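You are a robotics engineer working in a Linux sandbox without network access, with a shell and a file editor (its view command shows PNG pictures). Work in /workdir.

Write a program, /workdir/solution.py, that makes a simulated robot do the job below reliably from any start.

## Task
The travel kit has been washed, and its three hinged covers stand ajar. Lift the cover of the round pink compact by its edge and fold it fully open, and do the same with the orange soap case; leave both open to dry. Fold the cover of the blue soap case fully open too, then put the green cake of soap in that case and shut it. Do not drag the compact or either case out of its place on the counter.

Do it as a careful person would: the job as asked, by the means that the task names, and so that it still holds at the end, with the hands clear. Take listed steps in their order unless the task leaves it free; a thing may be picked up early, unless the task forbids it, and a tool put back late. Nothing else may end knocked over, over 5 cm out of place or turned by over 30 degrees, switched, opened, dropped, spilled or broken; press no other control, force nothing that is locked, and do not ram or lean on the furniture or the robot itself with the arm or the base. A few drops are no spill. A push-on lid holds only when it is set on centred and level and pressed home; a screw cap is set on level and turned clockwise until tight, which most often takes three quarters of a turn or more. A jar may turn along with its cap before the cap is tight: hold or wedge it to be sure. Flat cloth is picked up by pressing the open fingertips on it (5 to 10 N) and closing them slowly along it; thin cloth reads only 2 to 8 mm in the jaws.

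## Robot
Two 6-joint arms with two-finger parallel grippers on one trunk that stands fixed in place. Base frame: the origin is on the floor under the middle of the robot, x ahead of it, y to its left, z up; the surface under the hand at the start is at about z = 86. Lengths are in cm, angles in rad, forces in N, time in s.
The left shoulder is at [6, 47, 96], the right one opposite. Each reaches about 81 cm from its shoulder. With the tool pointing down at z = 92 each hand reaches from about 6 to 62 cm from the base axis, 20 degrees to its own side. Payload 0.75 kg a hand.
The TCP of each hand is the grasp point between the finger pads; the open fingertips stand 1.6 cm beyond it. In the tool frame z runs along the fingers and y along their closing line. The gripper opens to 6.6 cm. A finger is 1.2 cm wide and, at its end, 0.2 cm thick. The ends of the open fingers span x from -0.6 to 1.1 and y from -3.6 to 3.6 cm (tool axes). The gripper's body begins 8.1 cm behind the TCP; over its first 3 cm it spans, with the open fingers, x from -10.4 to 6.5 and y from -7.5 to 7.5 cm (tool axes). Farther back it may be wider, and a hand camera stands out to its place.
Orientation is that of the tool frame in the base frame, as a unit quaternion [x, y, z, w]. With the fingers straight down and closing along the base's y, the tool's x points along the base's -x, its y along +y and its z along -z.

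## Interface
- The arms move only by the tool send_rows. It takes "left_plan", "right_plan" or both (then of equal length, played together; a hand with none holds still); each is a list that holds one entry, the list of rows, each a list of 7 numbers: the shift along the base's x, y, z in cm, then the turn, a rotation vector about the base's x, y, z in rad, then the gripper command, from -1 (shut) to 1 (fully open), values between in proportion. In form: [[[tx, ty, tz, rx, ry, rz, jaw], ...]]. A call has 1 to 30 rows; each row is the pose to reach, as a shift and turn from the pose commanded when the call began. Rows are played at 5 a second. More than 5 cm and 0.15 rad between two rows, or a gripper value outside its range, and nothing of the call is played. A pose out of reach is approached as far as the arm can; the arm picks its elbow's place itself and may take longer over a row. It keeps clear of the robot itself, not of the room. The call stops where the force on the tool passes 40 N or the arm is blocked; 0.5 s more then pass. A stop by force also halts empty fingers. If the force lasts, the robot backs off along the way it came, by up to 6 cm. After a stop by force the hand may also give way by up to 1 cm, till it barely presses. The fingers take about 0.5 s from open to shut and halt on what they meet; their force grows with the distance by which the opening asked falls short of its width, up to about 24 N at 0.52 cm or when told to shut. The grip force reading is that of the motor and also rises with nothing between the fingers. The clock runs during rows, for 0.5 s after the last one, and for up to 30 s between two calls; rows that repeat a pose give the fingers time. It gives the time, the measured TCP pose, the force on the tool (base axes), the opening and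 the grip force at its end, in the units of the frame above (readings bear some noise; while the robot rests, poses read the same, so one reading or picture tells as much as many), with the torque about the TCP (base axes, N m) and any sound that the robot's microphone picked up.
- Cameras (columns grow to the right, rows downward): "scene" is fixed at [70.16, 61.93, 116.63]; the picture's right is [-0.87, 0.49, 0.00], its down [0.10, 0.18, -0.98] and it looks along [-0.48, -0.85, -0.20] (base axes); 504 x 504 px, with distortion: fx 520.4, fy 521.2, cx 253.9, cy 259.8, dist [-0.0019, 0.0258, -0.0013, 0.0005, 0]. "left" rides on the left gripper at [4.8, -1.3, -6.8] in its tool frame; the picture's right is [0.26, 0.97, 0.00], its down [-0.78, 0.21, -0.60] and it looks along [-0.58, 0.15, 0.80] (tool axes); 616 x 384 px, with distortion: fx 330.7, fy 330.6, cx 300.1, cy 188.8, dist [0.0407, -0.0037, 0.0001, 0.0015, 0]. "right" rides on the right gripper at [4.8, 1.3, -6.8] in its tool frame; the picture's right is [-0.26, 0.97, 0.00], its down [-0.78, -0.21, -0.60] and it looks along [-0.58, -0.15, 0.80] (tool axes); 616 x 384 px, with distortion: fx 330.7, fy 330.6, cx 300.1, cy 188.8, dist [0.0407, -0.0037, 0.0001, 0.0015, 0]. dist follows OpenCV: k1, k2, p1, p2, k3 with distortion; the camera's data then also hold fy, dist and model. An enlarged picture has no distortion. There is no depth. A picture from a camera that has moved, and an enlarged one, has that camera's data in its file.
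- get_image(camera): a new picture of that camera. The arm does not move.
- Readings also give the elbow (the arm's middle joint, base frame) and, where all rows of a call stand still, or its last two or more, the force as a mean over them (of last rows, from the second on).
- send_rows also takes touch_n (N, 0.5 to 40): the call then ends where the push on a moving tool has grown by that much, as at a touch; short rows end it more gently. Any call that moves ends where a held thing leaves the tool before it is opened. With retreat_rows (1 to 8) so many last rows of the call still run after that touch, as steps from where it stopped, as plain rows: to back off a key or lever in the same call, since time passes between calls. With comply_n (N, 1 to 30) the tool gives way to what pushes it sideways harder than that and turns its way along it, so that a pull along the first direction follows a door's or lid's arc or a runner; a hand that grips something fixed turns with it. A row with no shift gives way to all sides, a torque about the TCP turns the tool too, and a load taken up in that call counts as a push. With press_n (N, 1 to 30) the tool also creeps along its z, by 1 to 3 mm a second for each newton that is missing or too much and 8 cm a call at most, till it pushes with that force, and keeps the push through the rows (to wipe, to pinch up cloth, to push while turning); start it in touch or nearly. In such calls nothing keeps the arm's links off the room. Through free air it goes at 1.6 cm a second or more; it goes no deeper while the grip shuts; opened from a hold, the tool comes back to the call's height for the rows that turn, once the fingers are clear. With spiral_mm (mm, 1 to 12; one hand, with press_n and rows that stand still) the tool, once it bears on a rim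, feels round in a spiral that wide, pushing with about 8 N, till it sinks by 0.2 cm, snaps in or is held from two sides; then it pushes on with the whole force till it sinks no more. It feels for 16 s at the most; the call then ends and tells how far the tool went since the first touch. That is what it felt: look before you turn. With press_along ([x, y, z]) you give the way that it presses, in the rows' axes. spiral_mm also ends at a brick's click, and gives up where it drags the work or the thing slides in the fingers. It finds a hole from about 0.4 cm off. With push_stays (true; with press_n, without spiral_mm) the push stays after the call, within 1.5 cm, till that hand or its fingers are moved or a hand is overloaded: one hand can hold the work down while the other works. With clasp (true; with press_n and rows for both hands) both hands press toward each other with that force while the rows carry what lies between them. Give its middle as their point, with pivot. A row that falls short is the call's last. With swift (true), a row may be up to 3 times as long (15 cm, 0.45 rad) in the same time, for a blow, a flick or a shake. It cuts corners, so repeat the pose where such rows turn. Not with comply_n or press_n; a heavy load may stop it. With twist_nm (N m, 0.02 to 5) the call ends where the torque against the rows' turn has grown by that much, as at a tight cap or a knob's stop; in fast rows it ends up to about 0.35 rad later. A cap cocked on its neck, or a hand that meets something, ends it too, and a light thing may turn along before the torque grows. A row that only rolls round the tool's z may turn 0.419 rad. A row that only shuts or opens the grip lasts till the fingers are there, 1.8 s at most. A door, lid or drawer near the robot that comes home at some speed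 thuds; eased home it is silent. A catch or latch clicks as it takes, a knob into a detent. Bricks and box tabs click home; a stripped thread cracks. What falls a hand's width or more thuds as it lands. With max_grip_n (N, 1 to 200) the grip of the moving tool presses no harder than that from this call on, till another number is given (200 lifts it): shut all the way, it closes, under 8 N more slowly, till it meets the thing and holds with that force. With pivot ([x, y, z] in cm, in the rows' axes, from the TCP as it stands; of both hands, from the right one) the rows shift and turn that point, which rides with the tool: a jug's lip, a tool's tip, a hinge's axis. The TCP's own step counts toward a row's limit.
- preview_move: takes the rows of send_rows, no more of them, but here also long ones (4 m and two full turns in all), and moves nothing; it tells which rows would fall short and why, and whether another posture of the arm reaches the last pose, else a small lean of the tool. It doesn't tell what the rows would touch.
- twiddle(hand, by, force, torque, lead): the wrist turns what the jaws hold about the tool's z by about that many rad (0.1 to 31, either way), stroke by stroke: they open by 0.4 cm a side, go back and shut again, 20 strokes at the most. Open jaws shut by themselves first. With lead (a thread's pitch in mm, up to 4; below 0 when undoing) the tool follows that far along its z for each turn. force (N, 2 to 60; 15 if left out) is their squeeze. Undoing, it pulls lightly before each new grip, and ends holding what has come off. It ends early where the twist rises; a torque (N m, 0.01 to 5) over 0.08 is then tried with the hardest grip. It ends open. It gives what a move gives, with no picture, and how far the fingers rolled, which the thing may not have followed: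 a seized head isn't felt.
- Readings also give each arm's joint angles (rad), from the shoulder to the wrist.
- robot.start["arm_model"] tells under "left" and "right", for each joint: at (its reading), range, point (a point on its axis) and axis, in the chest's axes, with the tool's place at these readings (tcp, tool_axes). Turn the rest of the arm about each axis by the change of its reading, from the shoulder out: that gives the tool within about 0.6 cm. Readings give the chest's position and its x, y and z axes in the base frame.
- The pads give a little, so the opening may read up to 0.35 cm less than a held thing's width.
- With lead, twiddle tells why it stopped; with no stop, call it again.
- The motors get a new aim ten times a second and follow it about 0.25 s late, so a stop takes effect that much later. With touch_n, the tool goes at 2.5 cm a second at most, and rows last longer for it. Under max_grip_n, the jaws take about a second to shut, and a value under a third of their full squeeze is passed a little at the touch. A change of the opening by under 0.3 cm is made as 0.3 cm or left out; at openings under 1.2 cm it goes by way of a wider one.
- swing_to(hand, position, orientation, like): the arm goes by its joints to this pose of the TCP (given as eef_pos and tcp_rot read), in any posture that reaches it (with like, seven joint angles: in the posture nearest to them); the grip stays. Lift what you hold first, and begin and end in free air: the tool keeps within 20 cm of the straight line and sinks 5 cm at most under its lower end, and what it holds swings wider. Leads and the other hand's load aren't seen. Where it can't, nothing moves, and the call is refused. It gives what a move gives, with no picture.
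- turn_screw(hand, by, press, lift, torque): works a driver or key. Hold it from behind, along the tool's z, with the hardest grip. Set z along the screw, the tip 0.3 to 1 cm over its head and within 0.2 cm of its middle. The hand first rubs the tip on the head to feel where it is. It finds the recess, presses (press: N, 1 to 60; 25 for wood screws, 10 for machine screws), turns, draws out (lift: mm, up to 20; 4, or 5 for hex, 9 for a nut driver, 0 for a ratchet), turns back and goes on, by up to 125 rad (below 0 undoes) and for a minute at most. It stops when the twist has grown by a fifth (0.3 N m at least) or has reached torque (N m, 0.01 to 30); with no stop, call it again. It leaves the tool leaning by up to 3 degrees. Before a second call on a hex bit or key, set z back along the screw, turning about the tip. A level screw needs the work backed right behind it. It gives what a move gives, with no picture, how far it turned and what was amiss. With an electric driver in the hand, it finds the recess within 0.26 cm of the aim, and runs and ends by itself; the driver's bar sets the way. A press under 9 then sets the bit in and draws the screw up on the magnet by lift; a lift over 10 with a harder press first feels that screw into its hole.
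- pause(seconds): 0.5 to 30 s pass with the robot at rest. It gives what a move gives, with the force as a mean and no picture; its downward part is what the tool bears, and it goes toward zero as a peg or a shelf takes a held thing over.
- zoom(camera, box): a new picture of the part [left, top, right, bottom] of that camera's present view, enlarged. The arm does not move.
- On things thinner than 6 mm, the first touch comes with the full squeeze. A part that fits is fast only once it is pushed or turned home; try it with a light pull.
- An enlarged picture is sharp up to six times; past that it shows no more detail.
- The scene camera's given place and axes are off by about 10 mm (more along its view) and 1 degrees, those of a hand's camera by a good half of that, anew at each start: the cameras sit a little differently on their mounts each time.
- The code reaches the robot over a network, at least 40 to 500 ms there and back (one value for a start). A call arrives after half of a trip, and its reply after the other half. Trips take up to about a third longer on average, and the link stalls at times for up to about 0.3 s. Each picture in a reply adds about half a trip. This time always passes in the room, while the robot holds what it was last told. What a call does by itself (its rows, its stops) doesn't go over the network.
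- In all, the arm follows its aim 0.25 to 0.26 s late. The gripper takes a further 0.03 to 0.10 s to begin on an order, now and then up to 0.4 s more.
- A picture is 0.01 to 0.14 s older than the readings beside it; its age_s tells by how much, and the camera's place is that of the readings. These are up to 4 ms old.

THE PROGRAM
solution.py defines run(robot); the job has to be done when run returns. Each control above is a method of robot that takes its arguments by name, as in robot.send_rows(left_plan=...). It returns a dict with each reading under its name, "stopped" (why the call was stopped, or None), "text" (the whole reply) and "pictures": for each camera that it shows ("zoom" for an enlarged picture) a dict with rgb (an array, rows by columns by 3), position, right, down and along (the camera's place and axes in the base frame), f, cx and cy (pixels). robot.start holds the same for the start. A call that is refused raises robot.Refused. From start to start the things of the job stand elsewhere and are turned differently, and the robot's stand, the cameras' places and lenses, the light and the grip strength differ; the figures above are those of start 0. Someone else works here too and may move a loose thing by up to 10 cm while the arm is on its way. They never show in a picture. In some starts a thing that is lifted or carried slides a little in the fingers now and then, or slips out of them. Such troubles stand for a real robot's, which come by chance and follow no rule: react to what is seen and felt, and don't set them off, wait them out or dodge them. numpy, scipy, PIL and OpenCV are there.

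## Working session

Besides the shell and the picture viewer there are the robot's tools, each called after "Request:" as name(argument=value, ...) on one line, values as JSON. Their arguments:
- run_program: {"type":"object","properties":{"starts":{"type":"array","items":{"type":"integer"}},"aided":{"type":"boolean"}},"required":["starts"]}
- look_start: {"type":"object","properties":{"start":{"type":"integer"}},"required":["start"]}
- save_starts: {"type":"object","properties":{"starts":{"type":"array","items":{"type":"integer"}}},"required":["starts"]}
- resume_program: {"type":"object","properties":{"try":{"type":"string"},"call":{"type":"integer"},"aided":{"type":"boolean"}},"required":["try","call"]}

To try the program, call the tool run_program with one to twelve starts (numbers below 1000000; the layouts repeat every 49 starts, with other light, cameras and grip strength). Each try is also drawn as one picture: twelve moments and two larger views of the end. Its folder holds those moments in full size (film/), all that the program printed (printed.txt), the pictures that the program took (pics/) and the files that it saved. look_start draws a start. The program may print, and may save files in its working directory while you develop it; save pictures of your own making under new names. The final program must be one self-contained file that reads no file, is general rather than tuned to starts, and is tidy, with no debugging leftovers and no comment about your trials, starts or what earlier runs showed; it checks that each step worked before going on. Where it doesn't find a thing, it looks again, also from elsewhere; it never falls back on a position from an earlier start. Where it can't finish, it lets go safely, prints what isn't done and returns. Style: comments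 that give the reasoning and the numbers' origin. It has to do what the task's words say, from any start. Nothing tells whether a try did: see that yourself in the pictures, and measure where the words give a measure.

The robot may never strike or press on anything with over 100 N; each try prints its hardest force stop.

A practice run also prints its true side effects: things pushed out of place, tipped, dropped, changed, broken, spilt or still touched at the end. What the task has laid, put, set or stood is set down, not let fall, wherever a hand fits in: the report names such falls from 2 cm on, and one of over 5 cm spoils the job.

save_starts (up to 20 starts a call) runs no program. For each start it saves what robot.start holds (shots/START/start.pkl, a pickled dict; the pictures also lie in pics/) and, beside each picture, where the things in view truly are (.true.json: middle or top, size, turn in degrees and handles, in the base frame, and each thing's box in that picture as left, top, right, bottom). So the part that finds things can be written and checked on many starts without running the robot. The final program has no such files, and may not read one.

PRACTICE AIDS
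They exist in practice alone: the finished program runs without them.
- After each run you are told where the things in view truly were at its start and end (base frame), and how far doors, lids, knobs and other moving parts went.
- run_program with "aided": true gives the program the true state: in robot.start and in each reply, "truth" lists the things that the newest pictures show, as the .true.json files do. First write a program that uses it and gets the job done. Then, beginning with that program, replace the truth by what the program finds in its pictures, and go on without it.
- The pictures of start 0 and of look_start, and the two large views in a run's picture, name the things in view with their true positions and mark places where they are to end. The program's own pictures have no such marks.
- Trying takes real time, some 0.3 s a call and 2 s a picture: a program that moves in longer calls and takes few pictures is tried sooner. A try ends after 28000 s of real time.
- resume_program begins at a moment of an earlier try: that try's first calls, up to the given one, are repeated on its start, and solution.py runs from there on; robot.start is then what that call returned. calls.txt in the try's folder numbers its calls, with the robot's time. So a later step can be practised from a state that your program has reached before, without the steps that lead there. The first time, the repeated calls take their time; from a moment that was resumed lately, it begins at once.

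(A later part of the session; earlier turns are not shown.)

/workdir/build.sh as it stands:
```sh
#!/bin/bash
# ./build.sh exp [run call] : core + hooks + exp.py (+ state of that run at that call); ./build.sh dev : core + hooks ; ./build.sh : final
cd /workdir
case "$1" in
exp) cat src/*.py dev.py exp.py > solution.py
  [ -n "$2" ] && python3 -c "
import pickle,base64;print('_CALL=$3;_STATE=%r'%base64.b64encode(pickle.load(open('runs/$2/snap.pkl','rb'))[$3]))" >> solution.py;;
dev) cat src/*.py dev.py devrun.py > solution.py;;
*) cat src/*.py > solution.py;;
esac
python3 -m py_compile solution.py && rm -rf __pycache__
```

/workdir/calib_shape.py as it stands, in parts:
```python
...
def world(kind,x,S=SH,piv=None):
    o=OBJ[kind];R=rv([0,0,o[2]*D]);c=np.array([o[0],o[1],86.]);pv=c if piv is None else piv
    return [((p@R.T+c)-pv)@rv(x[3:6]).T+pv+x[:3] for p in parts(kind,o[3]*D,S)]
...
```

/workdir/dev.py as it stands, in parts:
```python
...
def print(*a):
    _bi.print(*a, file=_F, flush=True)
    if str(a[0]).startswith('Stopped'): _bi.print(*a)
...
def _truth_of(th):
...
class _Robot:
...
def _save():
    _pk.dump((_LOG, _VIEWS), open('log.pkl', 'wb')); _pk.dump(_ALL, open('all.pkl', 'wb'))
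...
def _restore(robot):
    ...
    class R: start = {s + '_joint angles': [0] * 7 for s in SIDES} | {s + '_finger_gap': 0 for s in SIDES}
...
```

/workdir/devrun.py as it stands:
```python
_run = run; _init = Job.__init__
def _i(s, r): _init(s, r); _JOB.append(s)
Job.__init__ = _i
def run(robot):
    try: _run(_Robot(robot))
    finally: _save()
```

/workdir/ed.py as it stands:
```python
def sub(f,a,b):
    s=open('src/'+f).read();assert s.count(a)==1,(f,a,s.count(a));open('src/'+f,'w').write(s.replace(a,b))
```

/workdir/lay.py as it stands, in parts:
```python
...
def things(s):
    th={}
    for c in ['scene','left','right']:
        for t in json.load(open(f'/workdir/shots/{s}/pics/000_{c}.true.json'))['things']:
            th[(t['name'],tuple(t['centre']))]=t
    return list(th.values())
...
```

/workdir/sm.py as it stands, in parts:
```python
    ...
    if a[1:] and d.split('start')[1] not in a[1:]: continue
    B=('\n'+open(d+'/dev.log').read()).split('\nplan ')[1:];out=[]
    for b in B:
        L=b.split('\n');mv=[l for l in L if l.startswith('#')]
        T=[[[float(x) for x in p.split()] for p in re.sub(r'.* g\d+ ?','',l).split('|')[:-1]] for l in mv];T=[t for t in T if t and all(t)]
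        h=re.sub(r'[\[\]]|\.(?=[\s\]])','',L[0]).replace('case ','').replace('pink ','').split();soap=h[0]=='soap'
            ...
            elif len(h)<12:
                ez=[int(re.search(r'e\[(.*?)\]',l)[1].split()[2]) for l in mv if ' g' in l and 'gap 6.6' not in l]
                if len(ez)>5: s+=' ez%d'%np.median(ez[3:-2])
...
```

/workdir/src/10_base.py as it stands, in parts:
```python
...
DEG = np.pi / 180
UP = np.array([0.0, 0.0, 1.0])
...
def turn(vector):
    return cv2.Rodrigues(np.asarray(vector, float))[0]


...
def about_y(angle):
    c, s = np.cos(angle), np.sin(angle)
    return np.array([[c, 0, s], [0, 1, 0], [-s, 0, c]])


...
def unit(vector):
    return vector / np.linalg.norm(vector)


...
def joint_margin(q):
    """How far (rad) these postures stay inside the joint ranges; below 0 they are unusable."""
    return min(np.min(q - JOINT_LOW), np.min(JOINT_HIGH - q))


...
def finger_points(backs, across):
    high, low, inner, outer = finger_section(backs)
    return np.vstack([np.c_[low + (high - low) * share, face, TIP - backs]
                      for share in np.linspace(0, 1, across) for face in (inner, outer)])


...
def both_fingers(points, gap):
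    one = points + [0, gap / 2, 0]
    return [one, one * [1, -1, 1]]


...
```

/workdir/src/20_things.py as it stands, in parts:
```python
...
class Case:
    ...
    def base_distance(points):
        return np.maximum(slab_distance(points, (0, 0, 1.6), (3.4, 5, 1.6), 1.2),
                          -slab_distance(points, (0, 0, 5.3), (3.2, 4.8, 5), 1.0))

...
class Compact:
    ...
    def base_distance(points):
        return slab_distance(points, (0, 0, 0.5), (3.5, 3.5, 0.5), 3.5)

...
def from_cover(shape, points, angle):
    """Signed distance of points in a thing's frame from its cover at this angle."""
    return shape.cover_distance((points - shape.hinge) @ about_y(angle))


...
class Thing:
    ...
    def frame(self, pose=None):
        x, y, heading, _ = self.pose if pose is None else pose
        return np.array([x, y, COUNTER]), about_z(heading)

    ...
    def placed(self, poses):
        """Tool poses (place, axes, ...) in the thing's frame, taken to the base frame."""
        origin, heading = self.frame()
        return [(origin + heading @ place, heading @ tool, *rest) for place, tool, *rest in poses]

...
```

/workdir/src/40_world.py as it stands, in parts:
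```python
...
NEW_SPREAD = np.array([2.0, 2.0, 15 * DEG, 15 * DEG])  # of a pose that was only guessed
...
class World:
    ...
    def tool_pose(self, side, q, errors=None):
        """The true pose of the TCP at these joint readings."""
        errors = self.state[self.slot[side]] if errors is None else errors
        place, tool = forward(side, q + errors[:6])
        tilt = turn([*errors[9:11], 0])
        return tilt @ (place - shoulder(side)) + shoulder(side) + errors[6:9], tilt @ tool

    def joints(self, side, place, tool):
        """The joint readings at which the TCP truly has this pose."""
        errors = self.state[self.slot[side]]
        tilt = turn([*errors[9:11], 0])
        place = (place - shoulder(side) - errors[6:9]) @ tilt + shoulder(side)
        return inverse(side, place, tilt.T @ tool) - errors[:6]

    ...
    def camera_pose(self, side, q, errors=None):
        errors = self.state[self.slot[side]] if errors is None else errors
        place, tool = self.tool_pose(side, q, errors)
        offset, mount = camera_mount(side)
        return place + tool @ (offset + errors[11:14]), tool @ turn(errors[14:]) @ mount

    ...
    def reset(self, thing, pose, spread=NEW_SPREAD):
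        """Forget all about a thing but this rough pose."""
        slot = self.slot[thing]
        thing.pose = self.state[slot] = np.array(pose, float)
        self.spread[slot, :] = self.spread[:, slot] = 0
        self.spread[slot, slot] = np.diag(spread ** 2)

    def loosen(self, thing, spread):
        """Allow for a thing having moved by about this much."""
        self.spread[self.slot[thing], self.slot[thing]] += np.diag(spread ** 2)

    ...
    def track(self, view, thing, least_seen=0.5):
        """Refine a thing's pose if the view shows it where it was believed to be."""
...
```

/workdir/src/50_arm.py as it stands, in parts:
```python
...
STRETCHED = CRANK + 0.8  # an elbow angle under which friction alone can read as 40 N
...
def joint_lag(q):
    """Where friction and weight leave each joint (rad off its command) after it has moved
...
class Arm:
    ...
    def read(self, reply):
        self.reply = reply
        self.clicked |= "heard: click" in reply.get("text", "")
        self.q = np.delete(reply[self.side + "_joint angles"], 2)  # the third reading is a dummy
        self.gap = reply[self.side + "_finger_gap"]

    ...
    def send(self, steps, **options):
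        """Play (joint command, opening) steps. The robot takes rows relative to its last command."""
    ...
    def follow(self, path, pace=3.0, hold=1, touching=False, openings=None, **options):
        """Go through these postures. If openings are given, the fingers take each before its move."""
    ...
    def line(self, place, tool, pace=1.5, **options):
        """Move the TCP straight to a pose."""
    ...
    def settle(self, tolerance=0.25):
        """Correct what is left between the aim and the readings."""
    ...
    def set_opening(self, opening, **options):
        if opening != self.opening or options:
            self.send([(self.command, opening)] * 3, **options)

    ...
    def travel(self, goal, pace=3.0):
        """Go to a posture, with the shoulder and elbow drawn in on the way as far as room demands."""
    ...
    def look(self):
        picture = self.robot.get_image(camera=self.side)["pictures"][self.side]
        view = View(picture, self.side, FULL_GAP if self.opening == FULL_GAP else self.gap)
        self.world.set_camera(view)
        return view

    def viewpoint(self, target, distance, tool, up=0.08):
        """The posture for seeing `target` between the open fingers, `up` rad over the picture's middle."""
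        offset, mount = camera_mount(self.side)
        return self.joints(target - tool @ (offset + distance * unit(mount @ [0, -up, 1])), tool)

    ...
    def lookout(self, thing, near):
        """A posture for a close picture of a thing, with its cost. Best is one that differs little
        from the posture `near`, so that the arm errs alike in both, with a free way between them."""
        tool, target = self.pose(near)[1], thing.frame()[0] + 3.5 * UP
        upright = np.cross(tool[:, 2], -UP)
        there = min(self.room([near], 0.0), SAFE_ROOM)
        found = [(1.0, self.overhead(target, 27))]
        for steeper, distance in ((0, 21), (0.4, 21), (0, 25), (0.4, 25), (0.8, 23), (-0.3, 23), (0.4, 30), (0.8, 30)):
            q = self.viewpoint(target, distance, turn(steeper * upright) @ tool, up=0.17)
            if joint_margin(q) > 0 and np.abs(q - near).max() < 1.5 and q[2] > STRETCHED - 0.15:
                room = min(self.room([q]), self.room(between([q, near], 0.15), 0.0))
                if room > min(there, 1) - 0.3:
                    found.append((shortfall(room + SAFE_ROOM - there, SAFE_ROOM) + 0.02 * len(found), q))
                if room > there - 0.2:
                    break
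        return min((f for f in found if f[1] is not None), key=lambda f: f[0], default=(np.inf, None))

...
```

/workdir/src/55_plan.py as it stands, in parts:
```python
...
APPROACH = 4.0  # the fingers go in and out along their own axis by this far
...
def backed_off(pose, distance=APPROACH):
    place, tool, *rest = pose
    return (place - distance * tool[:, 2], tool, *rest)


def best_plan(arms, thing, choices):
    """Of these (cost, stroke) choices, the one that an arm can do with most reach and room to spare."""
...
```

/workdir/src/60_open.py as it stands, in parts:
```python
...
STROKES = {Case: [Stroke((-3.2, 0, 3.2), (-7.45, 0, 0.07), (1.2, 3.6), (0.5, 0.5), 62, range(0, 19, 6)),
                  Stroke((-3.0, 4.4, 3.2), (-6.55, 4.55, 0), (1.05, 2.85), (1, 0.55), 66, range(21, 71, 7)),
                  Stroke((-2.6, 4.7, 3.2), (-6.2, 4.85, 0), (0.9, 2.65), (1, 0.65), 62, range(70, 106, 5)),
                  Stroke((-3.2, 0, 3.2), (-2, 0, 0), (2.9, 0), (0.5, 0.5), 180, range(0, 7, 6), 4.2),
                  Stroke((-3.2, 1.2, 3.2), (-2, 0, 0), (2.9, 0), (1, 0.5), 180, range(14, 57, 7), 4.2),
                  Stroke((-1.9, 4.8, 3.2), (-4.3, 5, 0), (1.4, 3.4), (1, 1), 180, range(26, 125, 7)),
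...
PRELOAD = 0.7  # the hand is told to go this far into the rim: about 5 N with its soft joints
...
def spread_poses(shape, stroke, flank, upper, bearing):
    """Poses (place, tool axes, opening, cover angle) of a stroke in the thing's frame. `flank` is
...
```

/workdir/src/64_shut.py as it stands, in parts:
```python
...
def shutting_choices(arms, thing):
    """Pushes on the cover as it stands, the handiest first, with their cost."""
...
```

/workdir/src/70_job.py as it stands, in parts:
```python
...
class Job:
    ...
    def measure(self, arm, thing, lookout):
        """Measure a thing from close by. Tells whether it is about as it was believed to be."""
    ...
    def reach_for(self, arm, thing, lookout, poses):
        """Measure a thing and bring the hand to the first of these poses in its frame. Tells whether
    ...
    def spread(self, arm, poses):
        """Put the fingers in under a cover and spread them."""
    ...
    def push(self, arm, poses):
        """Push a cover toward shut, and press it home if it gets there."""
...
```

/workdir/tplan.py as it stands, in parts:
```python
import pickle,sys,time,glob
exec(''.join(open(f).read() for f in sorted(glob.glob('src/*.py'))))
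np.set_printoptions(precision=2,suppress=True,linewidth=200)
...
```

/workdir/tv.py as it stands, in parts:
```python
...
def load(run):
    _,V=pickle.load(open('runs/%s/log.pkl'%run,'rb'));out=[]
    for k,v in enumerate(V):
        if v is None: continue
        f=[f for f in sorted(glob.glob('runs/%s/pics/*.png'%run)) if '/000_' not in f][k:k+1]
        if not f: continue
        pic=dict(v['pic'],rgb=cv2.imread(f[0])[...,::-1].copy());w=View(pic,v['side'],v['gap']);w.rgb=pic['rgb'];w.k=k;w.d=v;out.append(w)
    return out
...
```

```bash
cd /workdir && cat > tcontact.py <<'E'
"""tcontact.py RUNDIR from to thing : modelled contacts along a stroke, using the true motion of the thing"""
import pickle,sys,glob,re
exec(''.join(open(f).read() for f in sorted(glob.glob('src/*.py'))))
np.set_printoptions(precision=2,suppress=True,linewidth=200)
d=glob.glob('runs/'+sys.argv[1]+'*')[0];a,b=int(sys.argv[2]),int(sys.argv[3]);k=int(sys.argv[4])
LOG,V=pickle.load(open(d+'/log.pkl','rb'));txt=open(d+'/dev.log').read().split('\n')
W=World();th=W.things[k]
# state after the entry picture = that stored with the next view; else parse
ent=[l for l in txt if 'entry' in l and a<=int(l.split()[0][1:])<=b][-1];n0=int(ent.split()[0][1:])
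nx=[v for v in V if v and v['n']>n0];v=nx[0] if nx else [v for v in V if v][-1]
W.state=v['state'].copy()
est=np.array([float(x) for x in re.search(r'est \[(.*?)\]',ent)[1].split()]);tr0=np.array(eval(ent.split('true')[1]))
backs=np.r_[np.arange(0,6,0.05)];FIN=finger_points(backs,21);B=np.tile(backs,42);S=np.repeat(np.linspace(0,1,21),2*len(backs))
for l in txt:
    if not l.startswith('#') or ' e[' not in l: continue
    n=int(l.split()[0][1:])
    if not n0<n<=b: continue
    e=[x for x in LOG if x[0]==n][0];gap=float(re.search(r'gap ([\d.-]+)',l)[1]);t=np.array([float(x) for x in re.sub(r'.* g\d+ ?','',l).split('|')[0].split()])
    pose=np.r_[est[:2]+t[:2]-tr0[:2],(est[2]+90+t[3]-tr0[3])*DEG,t[5]*DEG];o,h=th.frame(pose);p,R=W.tool_pose(e[1],e[4])
    F=[(f@R.T+p-o)@h for f in both_fingers(FIN,gap)];F.sort(key=lambda f:f[:,2].mean())
    dl=th.shape.base_distance(F[0]);du=from_cover(th.shape,F[1],pose[3]);i,j=dl.argmin(),du.argmin()
    print(n,'gap',gap,'a',t[5],'yaw',t[3]-tr0[3],'ez',re.search(r'e\[(.*?)\]',l)[1].split()[2],'| low %.2f'%dl[i],F[0][i],'b%.2f s%.1f'%(B[i],S[i]),'| up %.2f'%du[j],(F[1][j]-th.shape.hinge)@about_y(pose[3]),'b%.2f s%.1f'%(B[j],S[j]))
E
python3 tcontact.py 024 105 135 2; echo; python3 tcontact.py 023_start7 100 125 2;echo;  python3 tcontact.py 023_start9 100 128 2
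```

```text
111 gap 0.0 a 29.8 yaw 0.0 ez -2 | low 0.73 [-2.93  4.38  3.93] b0.00 s1.0 | up 0.98 [-7.28  4.67 -0.69] b1.95 s0.4
112 gap 0.0 a 29.8 yaw 0.0 ez -1 | low 0.05 [-3.05  4.28  3.25] b0.95 s1.0 | up 0.42 [-6.91  4.53 -0.3 ] b3.15 s0.5
114 gap 0.0 a 29.8 yaw 0.0 ez 4 | low -0.10 [-3.3   3.67  3.1 ] b1.00 s0.6 | up 0.47 [-6.97  4.48 -0.33] b3.50 s0.5
116 gap 0.4 a 33.5 yaw 0.0 ez 5 | low -0.07 [-2.93  4.59  3.12] b1.35 s1.0 | up 0.22 [-6.73  4.55 -0.16] b3.45 s0.5
118 gap 0.8 a 33.5 yaw 0.0 ez 4 | low -0.10 [-3.03  4.53  3.07] b1.45 s0.9 | up 0.01 [-6.58  4.51  0.01] b3.35 s0.5
119 gap 1.3 a 37.3 yaw 0.0 ez 5 | low -0.09 [-2.9   4.66  3.09] b1.50 s1.0 | up -0.05 [-6.47  4.54  0.05] b3.25 s0.5
121 gap 1.6 a 37.3 yaw -1.0 ez 4 | low -0.10 [-3.16  4.34  3.09] b1.45 s0.9 | up -0.10 [-6.47  4.47  0.1 ] b3.15 s0.5
122 gap 2.0 a 40.0 yaw -2.0 ez 7 | low 0.02 [-3.05  4.31  3.22] b1.30 s1.0 | up -0.15 [-6.4   4.48  0.15] b2.90 s0.6
124 gap 2.4 a 42.3 yaw -4.0 ez 5 | low -0.09 [-3.25  4.11  3.11] b1.30 s1.0 | up -0.10 [-6.44  4.47  0.1 ] b2.95 s0.6
125 gap 2.8 a 44.8 yaw -6.0 ez 8 | low 0.10 [-3.1   3.82  3.3 ] b0.85 s1.0 | up -0.08 [-6.39  4.58  0.08] b2.60 s0.7
127 gap 3.2 a 45.2 yaw -8.0 ez 8 | low 0.07 [-3.16  3.23  3.27] b0.40 s1.0 | up -0.06 [-6.6   4.35  0.06] b2.45 s0.7
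128 gap 3.6 a 47.1 yaw -9.0 ez 9 | low 0.05 [-3.16  3.04  3.25] b0.15 s1.0 | up -0.03 [-6.68  4.23  0.03] b2.30 s0.7
130 gap 3.9 a 47.3 yaw -11.0 ez 8 | low -0.02 [-3.29  2.68  3.18] b0.00 s1.0 | up -0.05 [-6.7   4.16  0.05] b2.25 s0.7
131 gap 4.3 a 49.2 yaw -12.0 ez 1 | low -0.02 [-3.38  2.75  2.56] b0.00 s1.0 | up 0.19 [-6.81  4.22 -0.17] b2.70 s0.6
132 gap 4.7 a 49.2 yaw -13.0 ez -1 | low 0.08 [-3.48  2.58  2.3 ] b0.00 s1.0 | up -0.06 [-6.71  4.03  0.06] b2.75 s0.5

107 gap 0.0 a 29.8 yaw 0.0 ez 0 | low 0.85 [-2.98  4.41  4.05] b0.00 s1.0 | up 1.01 [-7.32  4.68 -0.69] b1.85 s0.4
108 gap 0.0 a 29.8 yaw 0.0 ez 0 | low 0.12 [-2.93  4.36  3.32] b1.00 s1.0 | up 0.31 [-6.88  4.43 -0.21] b3.10 s0.5
109 gap 0.0 a 29.8 yaw 0.0 ez 6 | low -0.09 [-3.14  4.39  3.08] b1.10 s1.0 | up 0.50 [-7.    4.51 -0.34] b3.30 s0.5
110 gap 1.3 a 37.1 yaw 0.0 ez 9 | low 0.03 [-2.98  4.45  3.23] b1.15 s1.0 | up 0.17 [-6.6   4.66 -0.13] b3.00 s0.6
111 gap 1.7 a 37.2 yaw -1.0 ez 8 | low 0.02 [-2.99  4.44  3.22] b1.15 s1.0 | up -0.08 [-6.56  4.32  0.08] b2.75 s0.5
112 gap 2.1 a 39.6 yaw -2.0 ez 8 | low -0.01 [-2.99  4.47  3.19] b1.20 s1.0 | up -0.16 [-6.24  4.61  0.16] b2.70 s0.6
113 gap 2.5 a 42.8 yaw -4.0 ez 12 | low 0.27 [-2.95  3.93  3.47] b0.75 s1.0 | up -0.11 [-6.44  4.5   0.11] b2.45 s0.7
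114 gap 2.8 a 42.9 yaw -6.0 ez 11 | low 0.17 [-3.04  3.61  3.37] b0.50 s1.0 | up -0.09 [-6.58  4.32  0.09] b2.35 s0.6
115 gap 3.2 a 43.5 yaw -7.0 ez 10 | low 0.05 [-3.15  3.41  3.25] b0.40 s1.0 | up -0.17 [-6.56  4.18  0.17] b2.25 s0.6
116 gap 3.5 a 46.9 yaw -8.0 ez 10 | low 0.09 [-3.15  3.28  3.29] b0.25 s1.0 | up -0.03 [-6.71  4.14  0.03] b2.25 s0.6
117 gap 3.9 a 50.6 yaw -8.0 ez 10 | low 0.10 [-3.11  3.31  3.3 ] b0.30 s1.0 | up -0.10 [-6.37  4.56  0.1 ] b2.25 s0.8
118 gap 4.3 a 54.4 yaw -8.0 ez 9 | low 0.03 [-3.18  3.29  3.23] b0.35 s1.0 | up -0.08 [-6.42  4.54  0.08] b2.35 s0.7
119 gap 4.7 a 57.8 yaw -9.0 ez 10 | low 0.09 [-3.14  3.06  3.29] b0.15 s1.0 | up -0.03 [-6.57  4.44  0.03] b2.30 s0.7
120 gap 4.3 a 57.8 yaw -9.0 ez 5 | low 0.43 [-2.77  3.19  3.63] b0.05 s1.0 | up -0.04 [-6.45  4.58  0.04] b2.15 s0.7
122 gap 0.0 a 57.8 yaw -9.0 ez -1 | low 3.98 [-3.83  5.41  7.02] b0.00 s1.0 | up 3.96 [-7.31  5.12 -3.84] b0.05 s0.6
123 gap 0.0 a 57.8 yaw -9.0 ez 1 | low 6.90 [-5.8   8.65  8.12] b0.00 s0.0 | up 6.83 [-9.02  8.65 -4.92] b0.00 s0.0

111 gap 0.0 a 29.7 yaw 0.0 ez -1 | low 0.82 [-2.94 -4.36  4.02] b0.00 s1.0 | up 0.95 [-7.24 -4.73 -0.65] b1.90 s0.5
112 gap 0.0 a 29.7 yaw 0.0 ez -1 | low 0.09 [-2.89 -4.4   3.27] b0.95 s1.0 | up 0.32 [-6.86 -4.5  -0.22] b3.10 s0.5
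113 gap 0.0 a 29.7 yaw 0.0 ez 5 | low -0.08 [-3.08 -4.43  3.09] b1.25 s1.0 | up 0.31 [-6.85 -4.45 -0.23] b3.35 s0.5
114 gap 0.0 a 29.7 yaw 0.0 ez 7 | low -0.10 [-3.11 -4.43  3.1 ] b1.25 s1.0 | up 0.34 [-6.88 -4.45 -0.24] b3.35 s0.5
115 gap 1.2 a 37.5 yaw 1.0 ez 8 | low -0.04 [-3.04 -4.41  3.16] b1.20 s1.0 | up 0.32 [-6.68 -4.65 -0.26] b3.15 s0.6
116 gap 1.7 a 37.5 yaw 1.0 ez 8 | low -0.06 [-3.07 -4.42  3.14] b1.25 s1.0 | up -0.03 [-6.42 -4.61  0.03] b2.90 s0.6
117 gap 2.0 a 38.7 yaw 1.0 ez 8 | low -0.01 [-3.05 -4.43  3.19] b1.20 s1.0 | up -0.13 [-6.42 -4.49  0.15] b2.75 s0.6
118 gap 2.4 a 42.0 yaw 1.0 ez 7 | low -0.09 [-3.06 -4.47  3.1 ] b1.20 s1.0 | up -0.13 [-6.47 -4.42  0.13] b2.80 s0.5
119 gap 2.8 a 45.8 yaw 1.0 ez 7 | low -0.10 [-3.05 -4.5   3.09] b1.25 s1.0 | up -0.16 [-6.3  -4.56  0.16] b2.80 s0.6
120 gap 3.2 a 48.9 yaw 1.0 ez 7 | low -0.09 [-3.16 -4.35  3.09] b1.20 s1.0 | up -0.12 [-6.38 -4.53  0.12] b2.80 s0.6
121 gap 3.5 a 52.7 yaw 1.0 ez 7 | low -0.07 [-3.07 -4.46  3.13] b1.25 s1.0 | up -0.13 [-6.23 -4.64  0.13] b2.75 s0.6
122 gap 3.9 a 56.8 yaw 1.0 ez 8 | low -0.04 [-3.07 -4.46  3.16] b1.25 s1.0 | up -0.15 [-6.12 -4.7   0.15] b2.70 s0.7
123 gap 4.3 a 60.8 yaw 1.0 ez 8 | low -0.04 [-3.06 -4.38  3.15] b1.20 s1.0 | up -0.14 [-6.01 -4.75  0.14] b2.65 s0.7
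124 gap 4.7 a 65.0 yaw 1.0 ez 8 | low -0.06 [-3.1  -4.38  3.14] b1.20 s1.0 | up -0.11 [-5.55 -4.88  0.11] b2.35 s0.9
125 gap 4.3 a 65.2 yaw 1.0 ez 3 | low 0.35 [-2.59 -4.36  3.55] b1.00 s1.0 | up -0.16 [-5.82 -4.82  0.17] b2.35 s0.8
127 gap 0.0 a 65.2 yaw 1.0 ez 0 | low 4.03 [-2.46 -5.88  7.13] b0.00 s1.0 | up 3.55 [-6.07 -5.91 -3.41] b0.05 s1.0
128 gap 0.0 a 65.2 yaw 1.0 ez 0 | low 6.83 [-4.27 -9.36  8.12] b0.00 s0.0 | up 6.62 [-7.67 -9.33 -4.65] b0.00 s0.0
```

```bash
cd /workdir
cat > exp.py <<'E'
def run(robot):
    global PRELOAD
    try:
        J = _restore(robot); W = J.world; b = W.blue; r = J.robot
        _VERB[0] = [b]; PRELOAD = 1.6
        arm = J.arms[1]; st = STROKES[Case][1]
        P = spread_poses(Case, st, 1, 1, 49 * DEG)
        place, tool, _, _ = b.placed([backed_off(P[0])])[0]
        arm.set_opening(0); arm.travel(arm.joints(place, tool), pace=2)
        W.loosen(b, NEW_SPREAD / 12); W.track(arm.look(), b, least_seen=0.15)
        arm.look()
        J.spread(arm, b.placed([P[0], *P, P[-1]]))
    finally: _save()
E
python3 -c "
import pickle;print(list(pickle.load(open('runs/023_start8/snap.pkl','rb'))), list(pickle.load(open('runs/023_start7/snap.pkl','rb'))))"; head -3 runs/024*/calls.txt; ./build.sh exp 023_start8 107; grep -n "^#10[0-9]\| #10[0-9]" runs/023_start8/dev.log | cut -c1-100
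```

```text
[24, 49, 54, 75, 77, 101, 106, 129, 134, 161, 164, 166, 177, 186, 188, 200, 209, 211, 227, 232, 241, 246, 259] [24, 50, 55, 76, 78, 101, 103, 125, 133, 142, 151, 160, 169, 178]
1 0.9 s swing_to
2 4.8 s send_rows
3 5.8 s swing_to
71: #101 view 16 orange case q 0.77 seen 0.92 est [ 34.79  17.22 -90.03 130.15] chg [ 0.11 -0.08 -0.
73:#103 e[0 0 1] gap 6.6/6.6 F[ 3 -2 -7] g0 53.1 8.8 87.6 31 0 29.8 |
74:#105 e[ 0 -1  0] gap 6.6/6.6 F[-14 -14   0] g0 53.1 8.8 87.6 31 0 29.8 |
75: #106 view 17 blue case q 0.76 seen 1.00 est [52.74  8.96 31.36 30.59] chg [-0.19 -0.03 -0.12] tr
76:#108 e[ 2 -1 -1] gap 0.0/0.0 F[-19 -14   0] g25 53.1 8.8 87.6 31 0 29.8 |
77: #109 entry 18 blue case q 0.90 seen 0.42 est [52.85  9.03 31.72 30.17] chg [ 0.16  0.11 -0.07] tTraceback (most recent call last):
  File "<string>", line 2, in <module>
    import pickle,base64;print('_CALL=107;_STATE=%r'%base64.b64encode(pickle.load(open('runs/023_start8/snap.pkl','rb'))[107]))
                                                                      ~~~~~~~~~~~~~~~~~~~~~~~~~~~~~~~~~~~~~~~~~~~~~~~~~~^^^^^
KeyError: 107
```

```bash
cd /workdir && ./build.sh exp 023_start8 106
```

```text
(no output)
```

Request:
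resume_program(try="023_start8", call=106, aided=true)

```text
start 8: the program ran to its end; ended at 258 s after 21 calls; force stops 0; side effects: none; picture: runs/025_start8/film.png
truly, at the start (base frame, cm): compact lid middle [46.5, -15.5, 90.0], turned to 50.0 degrees (shut 0.0, open 125.0); soap case lid middle [52.7, 9.4, 91.5], turned to 29.8 degrees (shut 0.0, open 130.0); soap case lid middle [35.7, 17.5, 91.5], turned to 29.8 degrees (shut 0.0, open 130.0); cake of soap middle [35.3, 1.8, 87.3], turned 179.0 degrees; soap case middle [53.1, 8.8, 87.6], turned 31.0 degrees; soap case middle [35.0, 17.5, 87.6], turned -90.0 degrees; powder compact middle [45.0, -15.5, 86.5], turned -90.0 degrees; press stud middle [51.6, 21.5, 86.7], turned -96.0 degrees; press stud middle [51.5, 24.2, 86.7], turned -100.0 degrees; press stud middle [51.8, 26.8, 86.7], turned -88.0 degrees; press stud middle [54.1, 21.6, 86.7], turned -91.0 degrees; stud tray middle [53.9, 23.0, 86.7], turned -90.0 degrees; press stud middle [54.1, 24.4, 86.7], turned -100.0 degrees; press stud middle [54.2, 26.9, 86.7], turned -99.0 degrees; tailor chalk middle [49.9, 35.9, 86.3], turned 20.0 degrees; press lever middle [67.7, 14.0, 114.3], turned to -0.0 degrees (shut 0.0, open 38.0)
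truly, at the end (base frame, cm): compact lid middle [50.9, -14.9, 89.8], turned to 125.0 degrees (shut 0.0, open 125.0); soap case lid middle [52.0, 11.0, 92.5], turned to 57.6 degrees (shut 0.0, open 130.0); soap case lid middle [41.2, 17.2, 91.6], turned to 130.0 degrees (shut 0.0, open 130.0); cake of soap middle [35.3, 1.8, 87.3], turned 179.0 degrees; soap case middle [52.9, 9.1, 87.6], turned 25.0 degrees; powder compact middle [45.1, -15.4, 86.5], turned -85.0 degrees; press stud middle [51.6, 21.5, 86.7], turned -96.0 degrees; press stud middle [54.1, 21.6, 86.7], turned -91.0 degrees; soap case middle [35.2, 17.2, 87.6], turned -90.0 degrees; stud tray middle [53.9, 23.0, 86.7], turned -90.0 degrees; press stud middle [51.5, 24.2, 86.7], turned -100.0 degrees; press stud middle [54.1, 24.4, 86.7], turned -100.0 degrees; press stud middle [51.8, 26.8, 86.7], turned -88.0 degrees; press stud middle [54.2, 26.9, 86.7], turned -99.0 degrees; press ram middle [75.4, 14.0, 101.1], slid to 0.0 (shut 0.0, open 3.8); press lever middle [67.7, 14.0, 114.3], turned to -0.0 degrees (shut 0.0, open 38.0)
truly, parts that move: compact lid turns from 0 (shut) to 125 (open) degrees: 50 at the start, 50 to 125 on the way, 125 at the end; soap case lid turns from 0 (shut) to 130 (open) degrees: 29.8 at the start, 29.8 to 29.8 on the way, 29.8 at the end; soap case lid turns from 0 (shut) to 130 (open) degrees: 29.8 at the start, 29.8 to 29.8 on the way, 29.8 at the end; press lever turns from 0 (shut) to 38 (open) degrees: -0 at the start, -0 to -0 on the way, -0 at the end; soap case lid turns from 0 (shut) to 130 (open) degrees: 130 at the start, 130 to 130 on the way, 130 at the end; press ram slides from 0 (shut) to 38 (open) mm: 0 at the start, 0 to 0 on the way, 0 at the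 end; soap case lid turns from 0 (shut) to 130 (open) degrees: 29.8 at the start, 29.8 to 29.8 on the way, 29.8 at the end; soap case lid turns from 0 (shut) to 130 (open) degrees: 29.8 at the start, 29.8 to 29.8 on the way, 29.8 at the end
```

```bash
cd /workdir && python3 tcontact.py 025 105 140 2
```

```text
111 gap 0.0 a 29.8 yaw 0.0 ez -2 | low 0.65 [-2.92  4.43  3.85] b0.00 s1.0 | up 1.01 [-7.26  4.75 -0.71] b2.00 s0.4
112 gap 0.0 a 29.8 yaw 0.0 ez -1 | low 0.06 [-2.98  4.41  3.26] b1.05 s1.0 | up 0.32 [-6.87  4.45 -0.23] b3.15 s0.5
113 gap 0.0 a 29.8 yaw 0.0 ez 12 | low -0.09 [-3.27  4.09  3.09] b1.30 s0.7 | up 0.36 [-6.89  4.46 -0.27] b3.50 s0.4
114 gap 0.0 a 29.8 yaw 0.0 ez 17 | low -0.10 [-3.08  4.47  2.97] b1.30 s1.0 | up 0.38 [-6.9   4.47 -0.28] b3.45 s0.4
115 gap 1.2 a 37.2 yaw 0.0 ez 18 | low -0.09 [-3.02  4.55  3.09] b1.40 s1.0 | up 0.21 [-6.67  4.56 -0.18] b3.20 s0.5
116 gap 1.7 a 37.2 yaw 0.0 ez 18 | low -0.08 [-2.97  4.56  3.07] b1.40 s1.0 | up -0.15 [-6.4   4.48  0.16] b2.95 s0.5
117 gap 2.0 a 39.9 yaw 0.0 ez 18 | low -0.09 [-3.09  4.46  3.11] b1.35 s0.9 | up -0.07 [-6.45  4.53  0.09] b2.95 s0.5
118 gap 2.4 a 43.1 yaw 0.0 ez 17 | low -0.09 [-2.97  4.57  2.93] b1.30 s1.0 | up -0.07 [-6.42  4.57  0.07] b3.00 s0.5
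119 gap 2.8 a 46.6 yaw -2.0 ez 20 | low -0.01 [-3.12  4.28  3.19] b1.20 s1.0 | up -0.04 [-6.35  4.68  0.05] b2.80 s0.7
120 gap 3.2 a 47.9 yaw -3.0 ez 19 | low -0.10 [-3.21  4.23  3.09] b1.15 s1.0 | up -0.10 [-6.37  4.57  0.1 ] b2.70 s0.6
121 gap 3.5 a 50.1 yaw -4.0 ez 18 | low -0.10 [-3.3   3.76  3.08] b0.85 s0.9 | up 0.03 [-6.49  4.61 -0.03] b2.75 s0.6
122 gap 3.9 a 53.6 yaw -4.0 ez 19 | low -0.08 [-3.27  4.11  3.12] b1.05 s1.0 | up -0.09 [-6.37  4.6   0.09] b2.60 s0.6
123 gap 4.3 a 57.3 yaw -5.0 ez 22 | low 0.16 [-3.05  3.63  3.36] b0.65 s1.0 | up -0.14 [-6.41  4.49  0.14] b2.40 s0.7
124 gap 4.7 a 57.7 yaw -6.0 ez 19 | low -0.09 [-3.29  3.23  3.08] b0.45 s0.9 | up -0.06 [-6.25  4.72  0.06] b2.45 s0.8
125 gap 4.3 a 57.6 yaw -6.0 ez 2 | low -0.02 [-3.23  3.54  3.18] b0.55 s1.0 | up 0.05 [-6.45  4.67 -0.05] b2.65 s0.7
127 gap 0.0 a 57.6 yaw -6.0 ez 2 | low 4.23 [-3.58  5.42  7.33] b0.00 s1.0 | up 3.61 [-7.2   5.43 -3.44] b0.00 s1.0
```

```bash
cd /workdir && cat > tj.py <<'E'
import pickle,sys,glob,numpy as np
np.set_printoptions(precision=2,suppress=True,linewidth=200)
d=glob.glob('runs/'+sys.argv[1]+'*')[0];a,b=int(sys.argv[2]),int(sys.argv[3])
LOG,V=pickle.load(open(d+'/log.pkl','rb'));p=None;D=np.pi/180
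for e in LOG:
    if a<=e[0]<=b and p is not None: print(e[0],'daim',(e[2]-p[2])/D,'dq',(e[4]-p[4])/D,'q-cmd',(e[4]-e[3])[1:3]/D,''.join(map(str,e[5])))
    p=e
print(p[4]/D)
E
python3 tj.py 025 113 125
```

```text
113 daim [ 0.01  1.26  1.06  1.94 -1.85 -2.39] dq [ 0.    0.4   0.74  2.52 -1.78 -2.58] q-cmd [-0.21 -0.68] 111100
114 daim [ 0.    0.29  0.19  0.43 -0.38 -0.53] dq [ 0.    0.    0.17  0.69 -0.63 -0.63] q-cmd [-0.51 -0.7 ] 111100
115 daim [ -0.89  -1.08   4.69  16.39  -3.63 -12.4 ] dq [ -0.97  -1.49   5.21  16.33  -3.78 -13.18] q-cmd [ 1.75 -0.18] 001100
116 daim [-0.06 -0.07  0.31  1.99 -0.08 -1.77] dq [-0.11 -0.11  0.29  2.01  0.   -1.72] q-cmd [ 1.71 -0.21] 001100
117 daim [ 0.01 -0.05  0.06  0.97  0.05 -1.  ] dq [-0.11 -0.06  0.    0.46  0.52 -0.17] q-cmd [ 1.7  -0.27] 001110
118 daim [ 0.07 -0.03 -0.12  0.19  0.11 -0.38] dq [ 0.11  0.    0.    0.23 -0.11 -0.4 ] q-cmd [1.73 0.72] 100110
119 daim [ 0.13 -0.02 -0.27 -0.5   0.14  0.17] dq [ 0.17 -0.11 -0.57 -0.8   0.29  0.46] q-cmd [1.64 0.42] 100011
120 daim [ 0.18 -0.02 -0.39 -1.06  0.15  0.62] dq [ 0.23  0.   -0.23 -0.69  0.23  0.11] q-cmd [1.66 0.58] 100011
121 daim [ 0.23 -0.01 -0.48 -1.52  0.16  0.99] dq [ 0.17  0.   -0.29 -1.32 -0.11  0.92] q-cmd [1.67 0.78] 100011
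122 daim [ 0.28  0.   -0.57 -1.92  0.17  1.31] dq [ 0.34 -0.11 -0.4  -1.32  0.    0.52] q-cmd [1.56 0.94] 100011
123 daim [ 0.33  0.02 -0.64 -2.27  0.19  1.59] dq [ 0.34 -0.11 -1.03 -3.09  0.52  2.58] q-cmd [1.43 0.56] 100011
124 daim [ 0.37  0.04 -0.72 -2.58  0.23  1.84] dq [ 0.11  0.52 -0.86 -1.38  0.29  0.97] q-cmd [-0.79  0.42] 110011
125 daim [-0.01 -1.27 -0.97 -2.53  1.52  3.01] dq [ 0.23  0.11 -1.2  -3.9   1.6   4.13] q-cmd [3.3 0.2] 100011
[41.48 38.22 69.21 48.13 34.09 -4.58]
```

```bash
cd /workdir
cat > exp.py <<'E'
import inspect as _in
def _push30(tool, opening, spot, start, until):
    f = _pp(tool, opening, spot, start, 0)
    if not f: return f
    P = f[1]; S = P[2:-2]; A = [p[3] for p in S][::-1]
    end = np.array([np.interp(29 * DEG, A, [p[0][i] for p in S][::-1]) for i in range(3)])
    S = [p for p in S if p[3] > 32 * DEG] + [(end, tool, opening, 29 * DEG)]
    last = (end + about_y(15 * DEG) @ UP, tool, opening, 29 * DEG)
    return f[0], [*P[:2], *S, last, backed_off(last)]
_pp = push_poses; push_poses = _push30
def variant(arm, poses, P, mode, rebase):
    (place, tool, op0, _), *stroke = poses
    arm.line(place - 1.5 * tool[:, 2] + 0.15 * UP, tool); arm.settle()
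    arm.line(place + 0.15 * UP, tool, pace=0.7)
    arm.line(place - P * UP, tool, touching=True)
    sunk = place[2] - arm.pose()[0][2]
    plan = [arm.joints(p - sunk * UP, t) for p, t, *_ in poses]; load = [arm.joints(p - (sunk + P) * UP, t) for p, t, *_ in poses]
    O = [p[2] for p in poses]; H = []
    if mode == 'one':
        path, ops = [], []
        for k in range(1, len(poses)): path += [(load[k - 1] + load[k]) / 2, load[k]]; ops += [O[k - 1], O[k]]
        arm.follow(path, openings=ops, touching=True)
    for k in range(1, len(poses)) if mode != 'one' else ():
        if rebase:
            d = plan[k] - plan[k - 1]; a0, a1 = plan[k - 1].copy(), plan[k].copy()
            for a in (a0, a1): a[1:3] += (arm.q - plan[k - 1])[1:3] + np.array([0.72, 0.3]) * DEG * P
            fw = np.where(np.abs(d) > 0.03 * DEG, d > 0, arm.forwards); fw[1:3] = d[1:3] > 0.1 * DEG; fw = fw.astype(int)
            c0, c1 = [a - (joint_lag(a) + arm.extra_lag)[fw, range(6)] for a in (a0, a1)]
            m = {'ff': 0, 'mid': 0.5}[mode]; cm = c0 + m * (c1 - c0)
            arm.send([(cm, O[k - 1]), (cm, O[k]), (c1, O[k]), (c1, O[k])]); arm.aim, arm.forwards = a1, fw
        elif mode == 'ff': arm.follow([load[k]], openings=[O[k]], touching=True)
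        else: arm.follow([(load[k - 1] + load[k]) / 2, load[k]], openings=O[k - 1:k + 1], touching=True)
        H.append('%.0f' % (10 * (arm.pose()[0][2] - poses[k][0][2] + sunk)) + ('s' if arm.gap < O[k] - 0.15 else ''))
    t = _truth_of(_JOB[0].world.blue); place, tool = poses[-1][:2]
    arm.follow([arm.joints(place + (0.1 - sunk) * UP, tool)], openings=[arm.gap - 0.4], touching=True)
    arm.set_opening(0)
    arm.line(place + 0.1 * UP - APPROACH * tool[:, 2], tool)
    return 'sunk %.2f h ' % sunk + ' '.join(H)
VARIANTS = [(1.6, 'mid', 0), (1.6, 'one', 0), (1.6, 'ff', 1), (1.6, 'mid', 1), (2.4, 'one', 0), (2.4, 'mid', 1), (2.4, 'ff', 0)]
def run(robot):
    try:
        J = _restore(robot); W = J.world; b = W.blue; arm = J.arms[1]; h0 = b.pose[2]
        for v in VARIANTS:
            bearing = round(49 + (b.pose[2] - h0) / DEG)
            P = spread_poses(Case, STROKES[Case][1], 1, 1, bearing * DEG)
            look = arm.lookout(b, arm.joints(*b.placed([backed_off(P[0])])[0][:2]))[1]
            J.reach_for(arm, b, look, [backed_off(P[0])]); arm.look(); t0 = _truth_of(b)
            s = variant(arm, b.placed(P), *v)
            W.reset(b, [*b.pose[:3], P[-1][3]], NEW_SPREAD / 2); J.measure(arm, b, look); t1 = _truth_of(b)
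            print('RES', v, 'b%d' % bearing, 'a%.0f>%.0f d%.1f y%.0f' % (t0[5], t1[5], np.hypot(t1[0] - t0[0], t1[1] - t0[1]), t1[3] - t0[3]), s)
            for _ in range(3):
                a2, look, poses, info = best_plan([arm], b, islice(shutting_choices([arm], b), 100))
                if J.reach_for(arm, b, look, poses):
                    J.push(arm, b.placed(poses)); W.reset(b, [*b.pose[:3], 30 * DEG], NEW_SPREAD / 2); J.measure(arm, b, look); break
    finally: _save()
E
cp exp.py exp_var.py; python3 - <<'E'
from ed import sub
sub('50_arm.py','''        for steeper, distance in ((0, 21), (0.4, 21), (0, 25), (0.4, 25), (0.8, 23), (-0.3, 23), (0.4, 30), (0.8, 30)):
            q = self.viewpoint(target, distance, turn(steeper * upright) @ tool, up=0.17)
            if joint_margin(q) > 0 and np.abs(q - near).max() < 1.5 and q[2] > STRETCHED - 0.15:
''','''        for distance, steeper in product((21, 25, 30), (0, 0.3, 0.6, 0.9, -0.3)):
            q = self.viewpoint(target, distance, turn(steeper * upright) @ tool, up=0.17)
            # Seen from under 35 degrees, a thing stands before clutter that may be of its colour.
            steep = unit(self.world.camera_pose(self.side, q)[0] - target)[2] > np.sin(35 * DEG)
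            if steep and joint_margin(q) > 0 and np.abs(q - near).max() < 1.5 and q[2] > STRETCHED - 0.15:
''')
sub('50_arm.py',"upright = np.cross(tool[:, 2], -UP)","upright = unit(np.cross(tool[:, 2], -UP) + 1e-6 * tool[:, 1])")
E
./build.sh exp 023_start8 106
```

```text
(no output)
```

Request:
resume_program(try="023_start8", call=106, aided=true)

```text
start 8: the program ran to its end; ended at 798 s after 297 calls; force stops 0; side effects: none; picture: runs/026_start8/film.png
truly, at the start (base frame, cm): compact lid middle [46.5, -15.5, 90.0], turned to 50.0 degrees (shut 0.0, open 125.0); soap case lid middle [52.7, 9.4, 91.5], turned to 29.8 degrees (shut 0.0, open 130.0); soap case lid middle [35.7, 17.5, 91.5], turned to 29.8 degrees (shut 0.0, open 130.0); cake of soap middle [35.3, 1.8, 87.3], turned 179.0 degrees; soap case middle [53.1, 8.8, 87.6], turned 31.0 degrees; soap case middle [35.0, 17.5, 87.6], turned -90.0 degrees; powder compact middle [45.0, -15.5, 86.5], turned -90.0 degrees; press stud middle [51.6, 21.5, 86.7], turned -96.0 degrees; press stud middle [51.5, 24.2, 86.7], turned -100.0 degrees; press stud middle [51.8, 26.8, 86.7], turned -88.0 degrees; press stud middle [54.1, 21.6, 86.7], turned -91.0 degrees; stud tray middle [53.9, 23.0, 86.7], turned -90.0 degrees; press stud middle [54.1, 24.4, 86.7], turned -100.0 degrees; press stud middle [54.2, 26.9, 86.7], turned -99.0 degrees; tailor chalk middle [49.9, 35.9, 86.3], turned 20.0 degrees; press lever middle [67.7, 14.0, 114.3], turned to -0.0 degrees (shut 0.0, open 38.0)
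truly, at the end (base frame, cm): compact lid middle [50.9, -14.9, 89.8], turned to 125.0 degrees (shut 0.0, open 125.0); soap case lid middle [51.3, 12.1, 92.7], turned to 71.0 degrees (shut 0.0, open 130.0); soap case lid middle [41.2, 17.2, 91.6], turned to 130.0 degrees (shut 0.0, open 130.0); cake of soap middle [35.3, 1.8, 87.3], turned 179.0 degrees; soap case middle [51.6, 9.4, 87.6], turned 5.0 degrees; powder compact middle [45.1, -15.4, 86.5], turned -85.0 degrees; dosing cup middle [64.9, -24.5, 89.0], turned 0.0 degrees; soap case middle [35.2, 17.2, 87.6], turned -90.0 degrees; press lever middle [67.7, 14.0, 114.3], turned to -0.0 degrees (shut 0.0, open 38.0); press stud middle [51.6, 21.5, 86.7], turned -96.0 degrees; press stud middle [54.1, 21.6, 86.7], turned -91.0 degrees; measuring jug middle [54.9, -40.5, 93.2], turned -60.0 degrees; stud tray middle [53.9, 23.0, 86.7], turned -90.0 degrees; press stud middle [51.5, 24.2, 86.7], turned -100.0 degrees; press ram middle [75.4, 14.0, 101.1], slid to 0.0 (shut 0.0, open 3.8); press stud middle [54.1, 24.4, 86.7], turned -100.0 degrees
truly, parts that move: compact lid turns from 0 (shut) to 125 (open) degrees: 50 at the start, 50 to 125 on the way, 125 at the end; soap case lid turns from 0 (shut) to 130 (open) degrees: 29.8 at the start, 29.8 to 29.8 on the way, 29.8 at the end; soap case lid turns from 0 (shut) to 130 (open) degrees: 29.8 at the start, 29.8 to 29.8 on the way, 29.8 at the end; press lever turns from 0 (shut) to 38 (open) degrees: -0 at the start, -0 to -0 on the way, -0 at the end; soap case lid turns from 0 (shut) to 130 (open) degrees: 130 at the start, 130 to 130 on the way, 130 at the end; press ram slides from 0 (shut) to 38 (open) mm: 0 at the start, 0 to 0 on the way, 0 at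 the end; soap case lid turns from 0 (shut) to 130 (open) degrees: 29.8 at the start, 29.8 to 29.8 on the way, 29.8 at the end; soap case lid turns from 0 (shut) to 130 (open) degrees: 35 at the start, 35 to 38.3 on the way, 38.3 at the end
```

```bash
cd /workdir && grep "RES\|STOP\|LOST" runs/026*/dev.log | cut -c1-150
```

```text
RES (1.6, 'mid', 0) b49 a30>61 d0.3 y-5 sunk 0.37 h 2 2 2 3 2 2 3 3 3 4
 #137 entry 55 blue case LOST est [52.89  9.15 25.83 60.38] chg  true [53.3, 9.0, 87.6, 26.0, 0, 60.6]
 #143 entry 57 blue case LOST est [52.91  9.11 25.94 60.25] chg  true [53.3, 9.0, 87.6, 26.0, 0, 60.6]
RES (1.6, 'one', 0) b42 a28>64 d0.1 y-1 sunk 0.41 h 
RES (1.6, 'ff', 1) b40 a31>64 d0.3 y-1 sunk 0.32 h -1 -0 0 0 1 2 1 1 0 1
 #212 entry 71 blue case LOST est [52.39  9.61 20.71 63.45] chg  true [52.7, 9.5, 87.6, 21.0, 0, 64.0]
 #218 entry 73 blue case LOST est [52.36  9.57 20.95 63.57] chg  true [52.7, 9.5, 87.6, 21.0, 0, 64.0]
RES (1.6, 'mid', 1) b38 a28>63 d0.2 y-2 sunk 0.39 h 0 1 1 2 2 1 -0 1 -0 0
 #257 entry 80 blue case LOST est [52.08  9.71 17.5  63.4 ] chg  true [52.4, 9.6, 87.6, 18.0, 0, 63.4]
 #265 entry 82 blue case LOST est [52.08  9.71 17.83 63.35] chg  true [52.4, 9.6, 87.6, 18.0, 0, 63.4]
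RES (2.4, 'one', 0) b34 a33>63 d0.3 y-1 sunk 0.32 h 
 #297 entry 89 blue case LOST est [52.11 10.11 15.95 62.82] chg  true [52.5, 10.0, 87.6, 16.0, 0, 62.8]
 #305 entry 91 blue case LOST est [52.12 10.11 16.03 62.91] chg  true [52.5, 10.0, 87.6, 16.0, 0, 62.8]
RES (2.4, 'mid', 1) b32 a30>63 d0.2 y-2 sunk 0.38 h 0 1 2 1 1 -0 0 0 1 -0
 #344 entry 98 blue case LOST est [51.98 10.17 11.92 63.48] chg  true [52.3, 10.1, 87.6, 12.0, 0, 63.3]
 #352 entry 100 blue case LOST est [51.97 10.18 11.98 63.45] chg  true [52.3, 10.1, 87.6, 12.0, 0, 63.3]
RES (2.4, 'ff', 0) b29 a32>71 d1.3 y-4 sunk 0.45 h 2 2s 3 2s 1s 0s 1s 2s 1s 1s
 #390 entry 107 blue case LOST est [51.34  9.27  6.56 71.18] chg  true [51.5, 9.1, 87.6, 7.0, 0, 70.9]
 #396 entry 109 blue case LOST est [51.35  9.23  6.94 70.88] chg  true [51.5, 9.1, 87.6, 7.0, 0, 70.9]
 #403 view 110 blue case LOST est [51.35  9.23  6.94 30.  ] chg  true [51.6, 9.4, 87.6, 5.0, 0, 71.0]
```

```bash
cd /workdir && sed -i "s/^VARIANTS = .*/VARIANTS = [(1.6, 'one', 0), (1.6, 'mid', 1), (1.1, 'one', 0), (2.1, 'one', 0), (1.6, 'one', 0), (1.6, 'ff', 1), (0.9, 'ff', 0)]/; s/bearing = round(49 + .*/bearing = 52/" exp.py && ./build.sh exp 023_start8 106
```

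```text
(no output)
```

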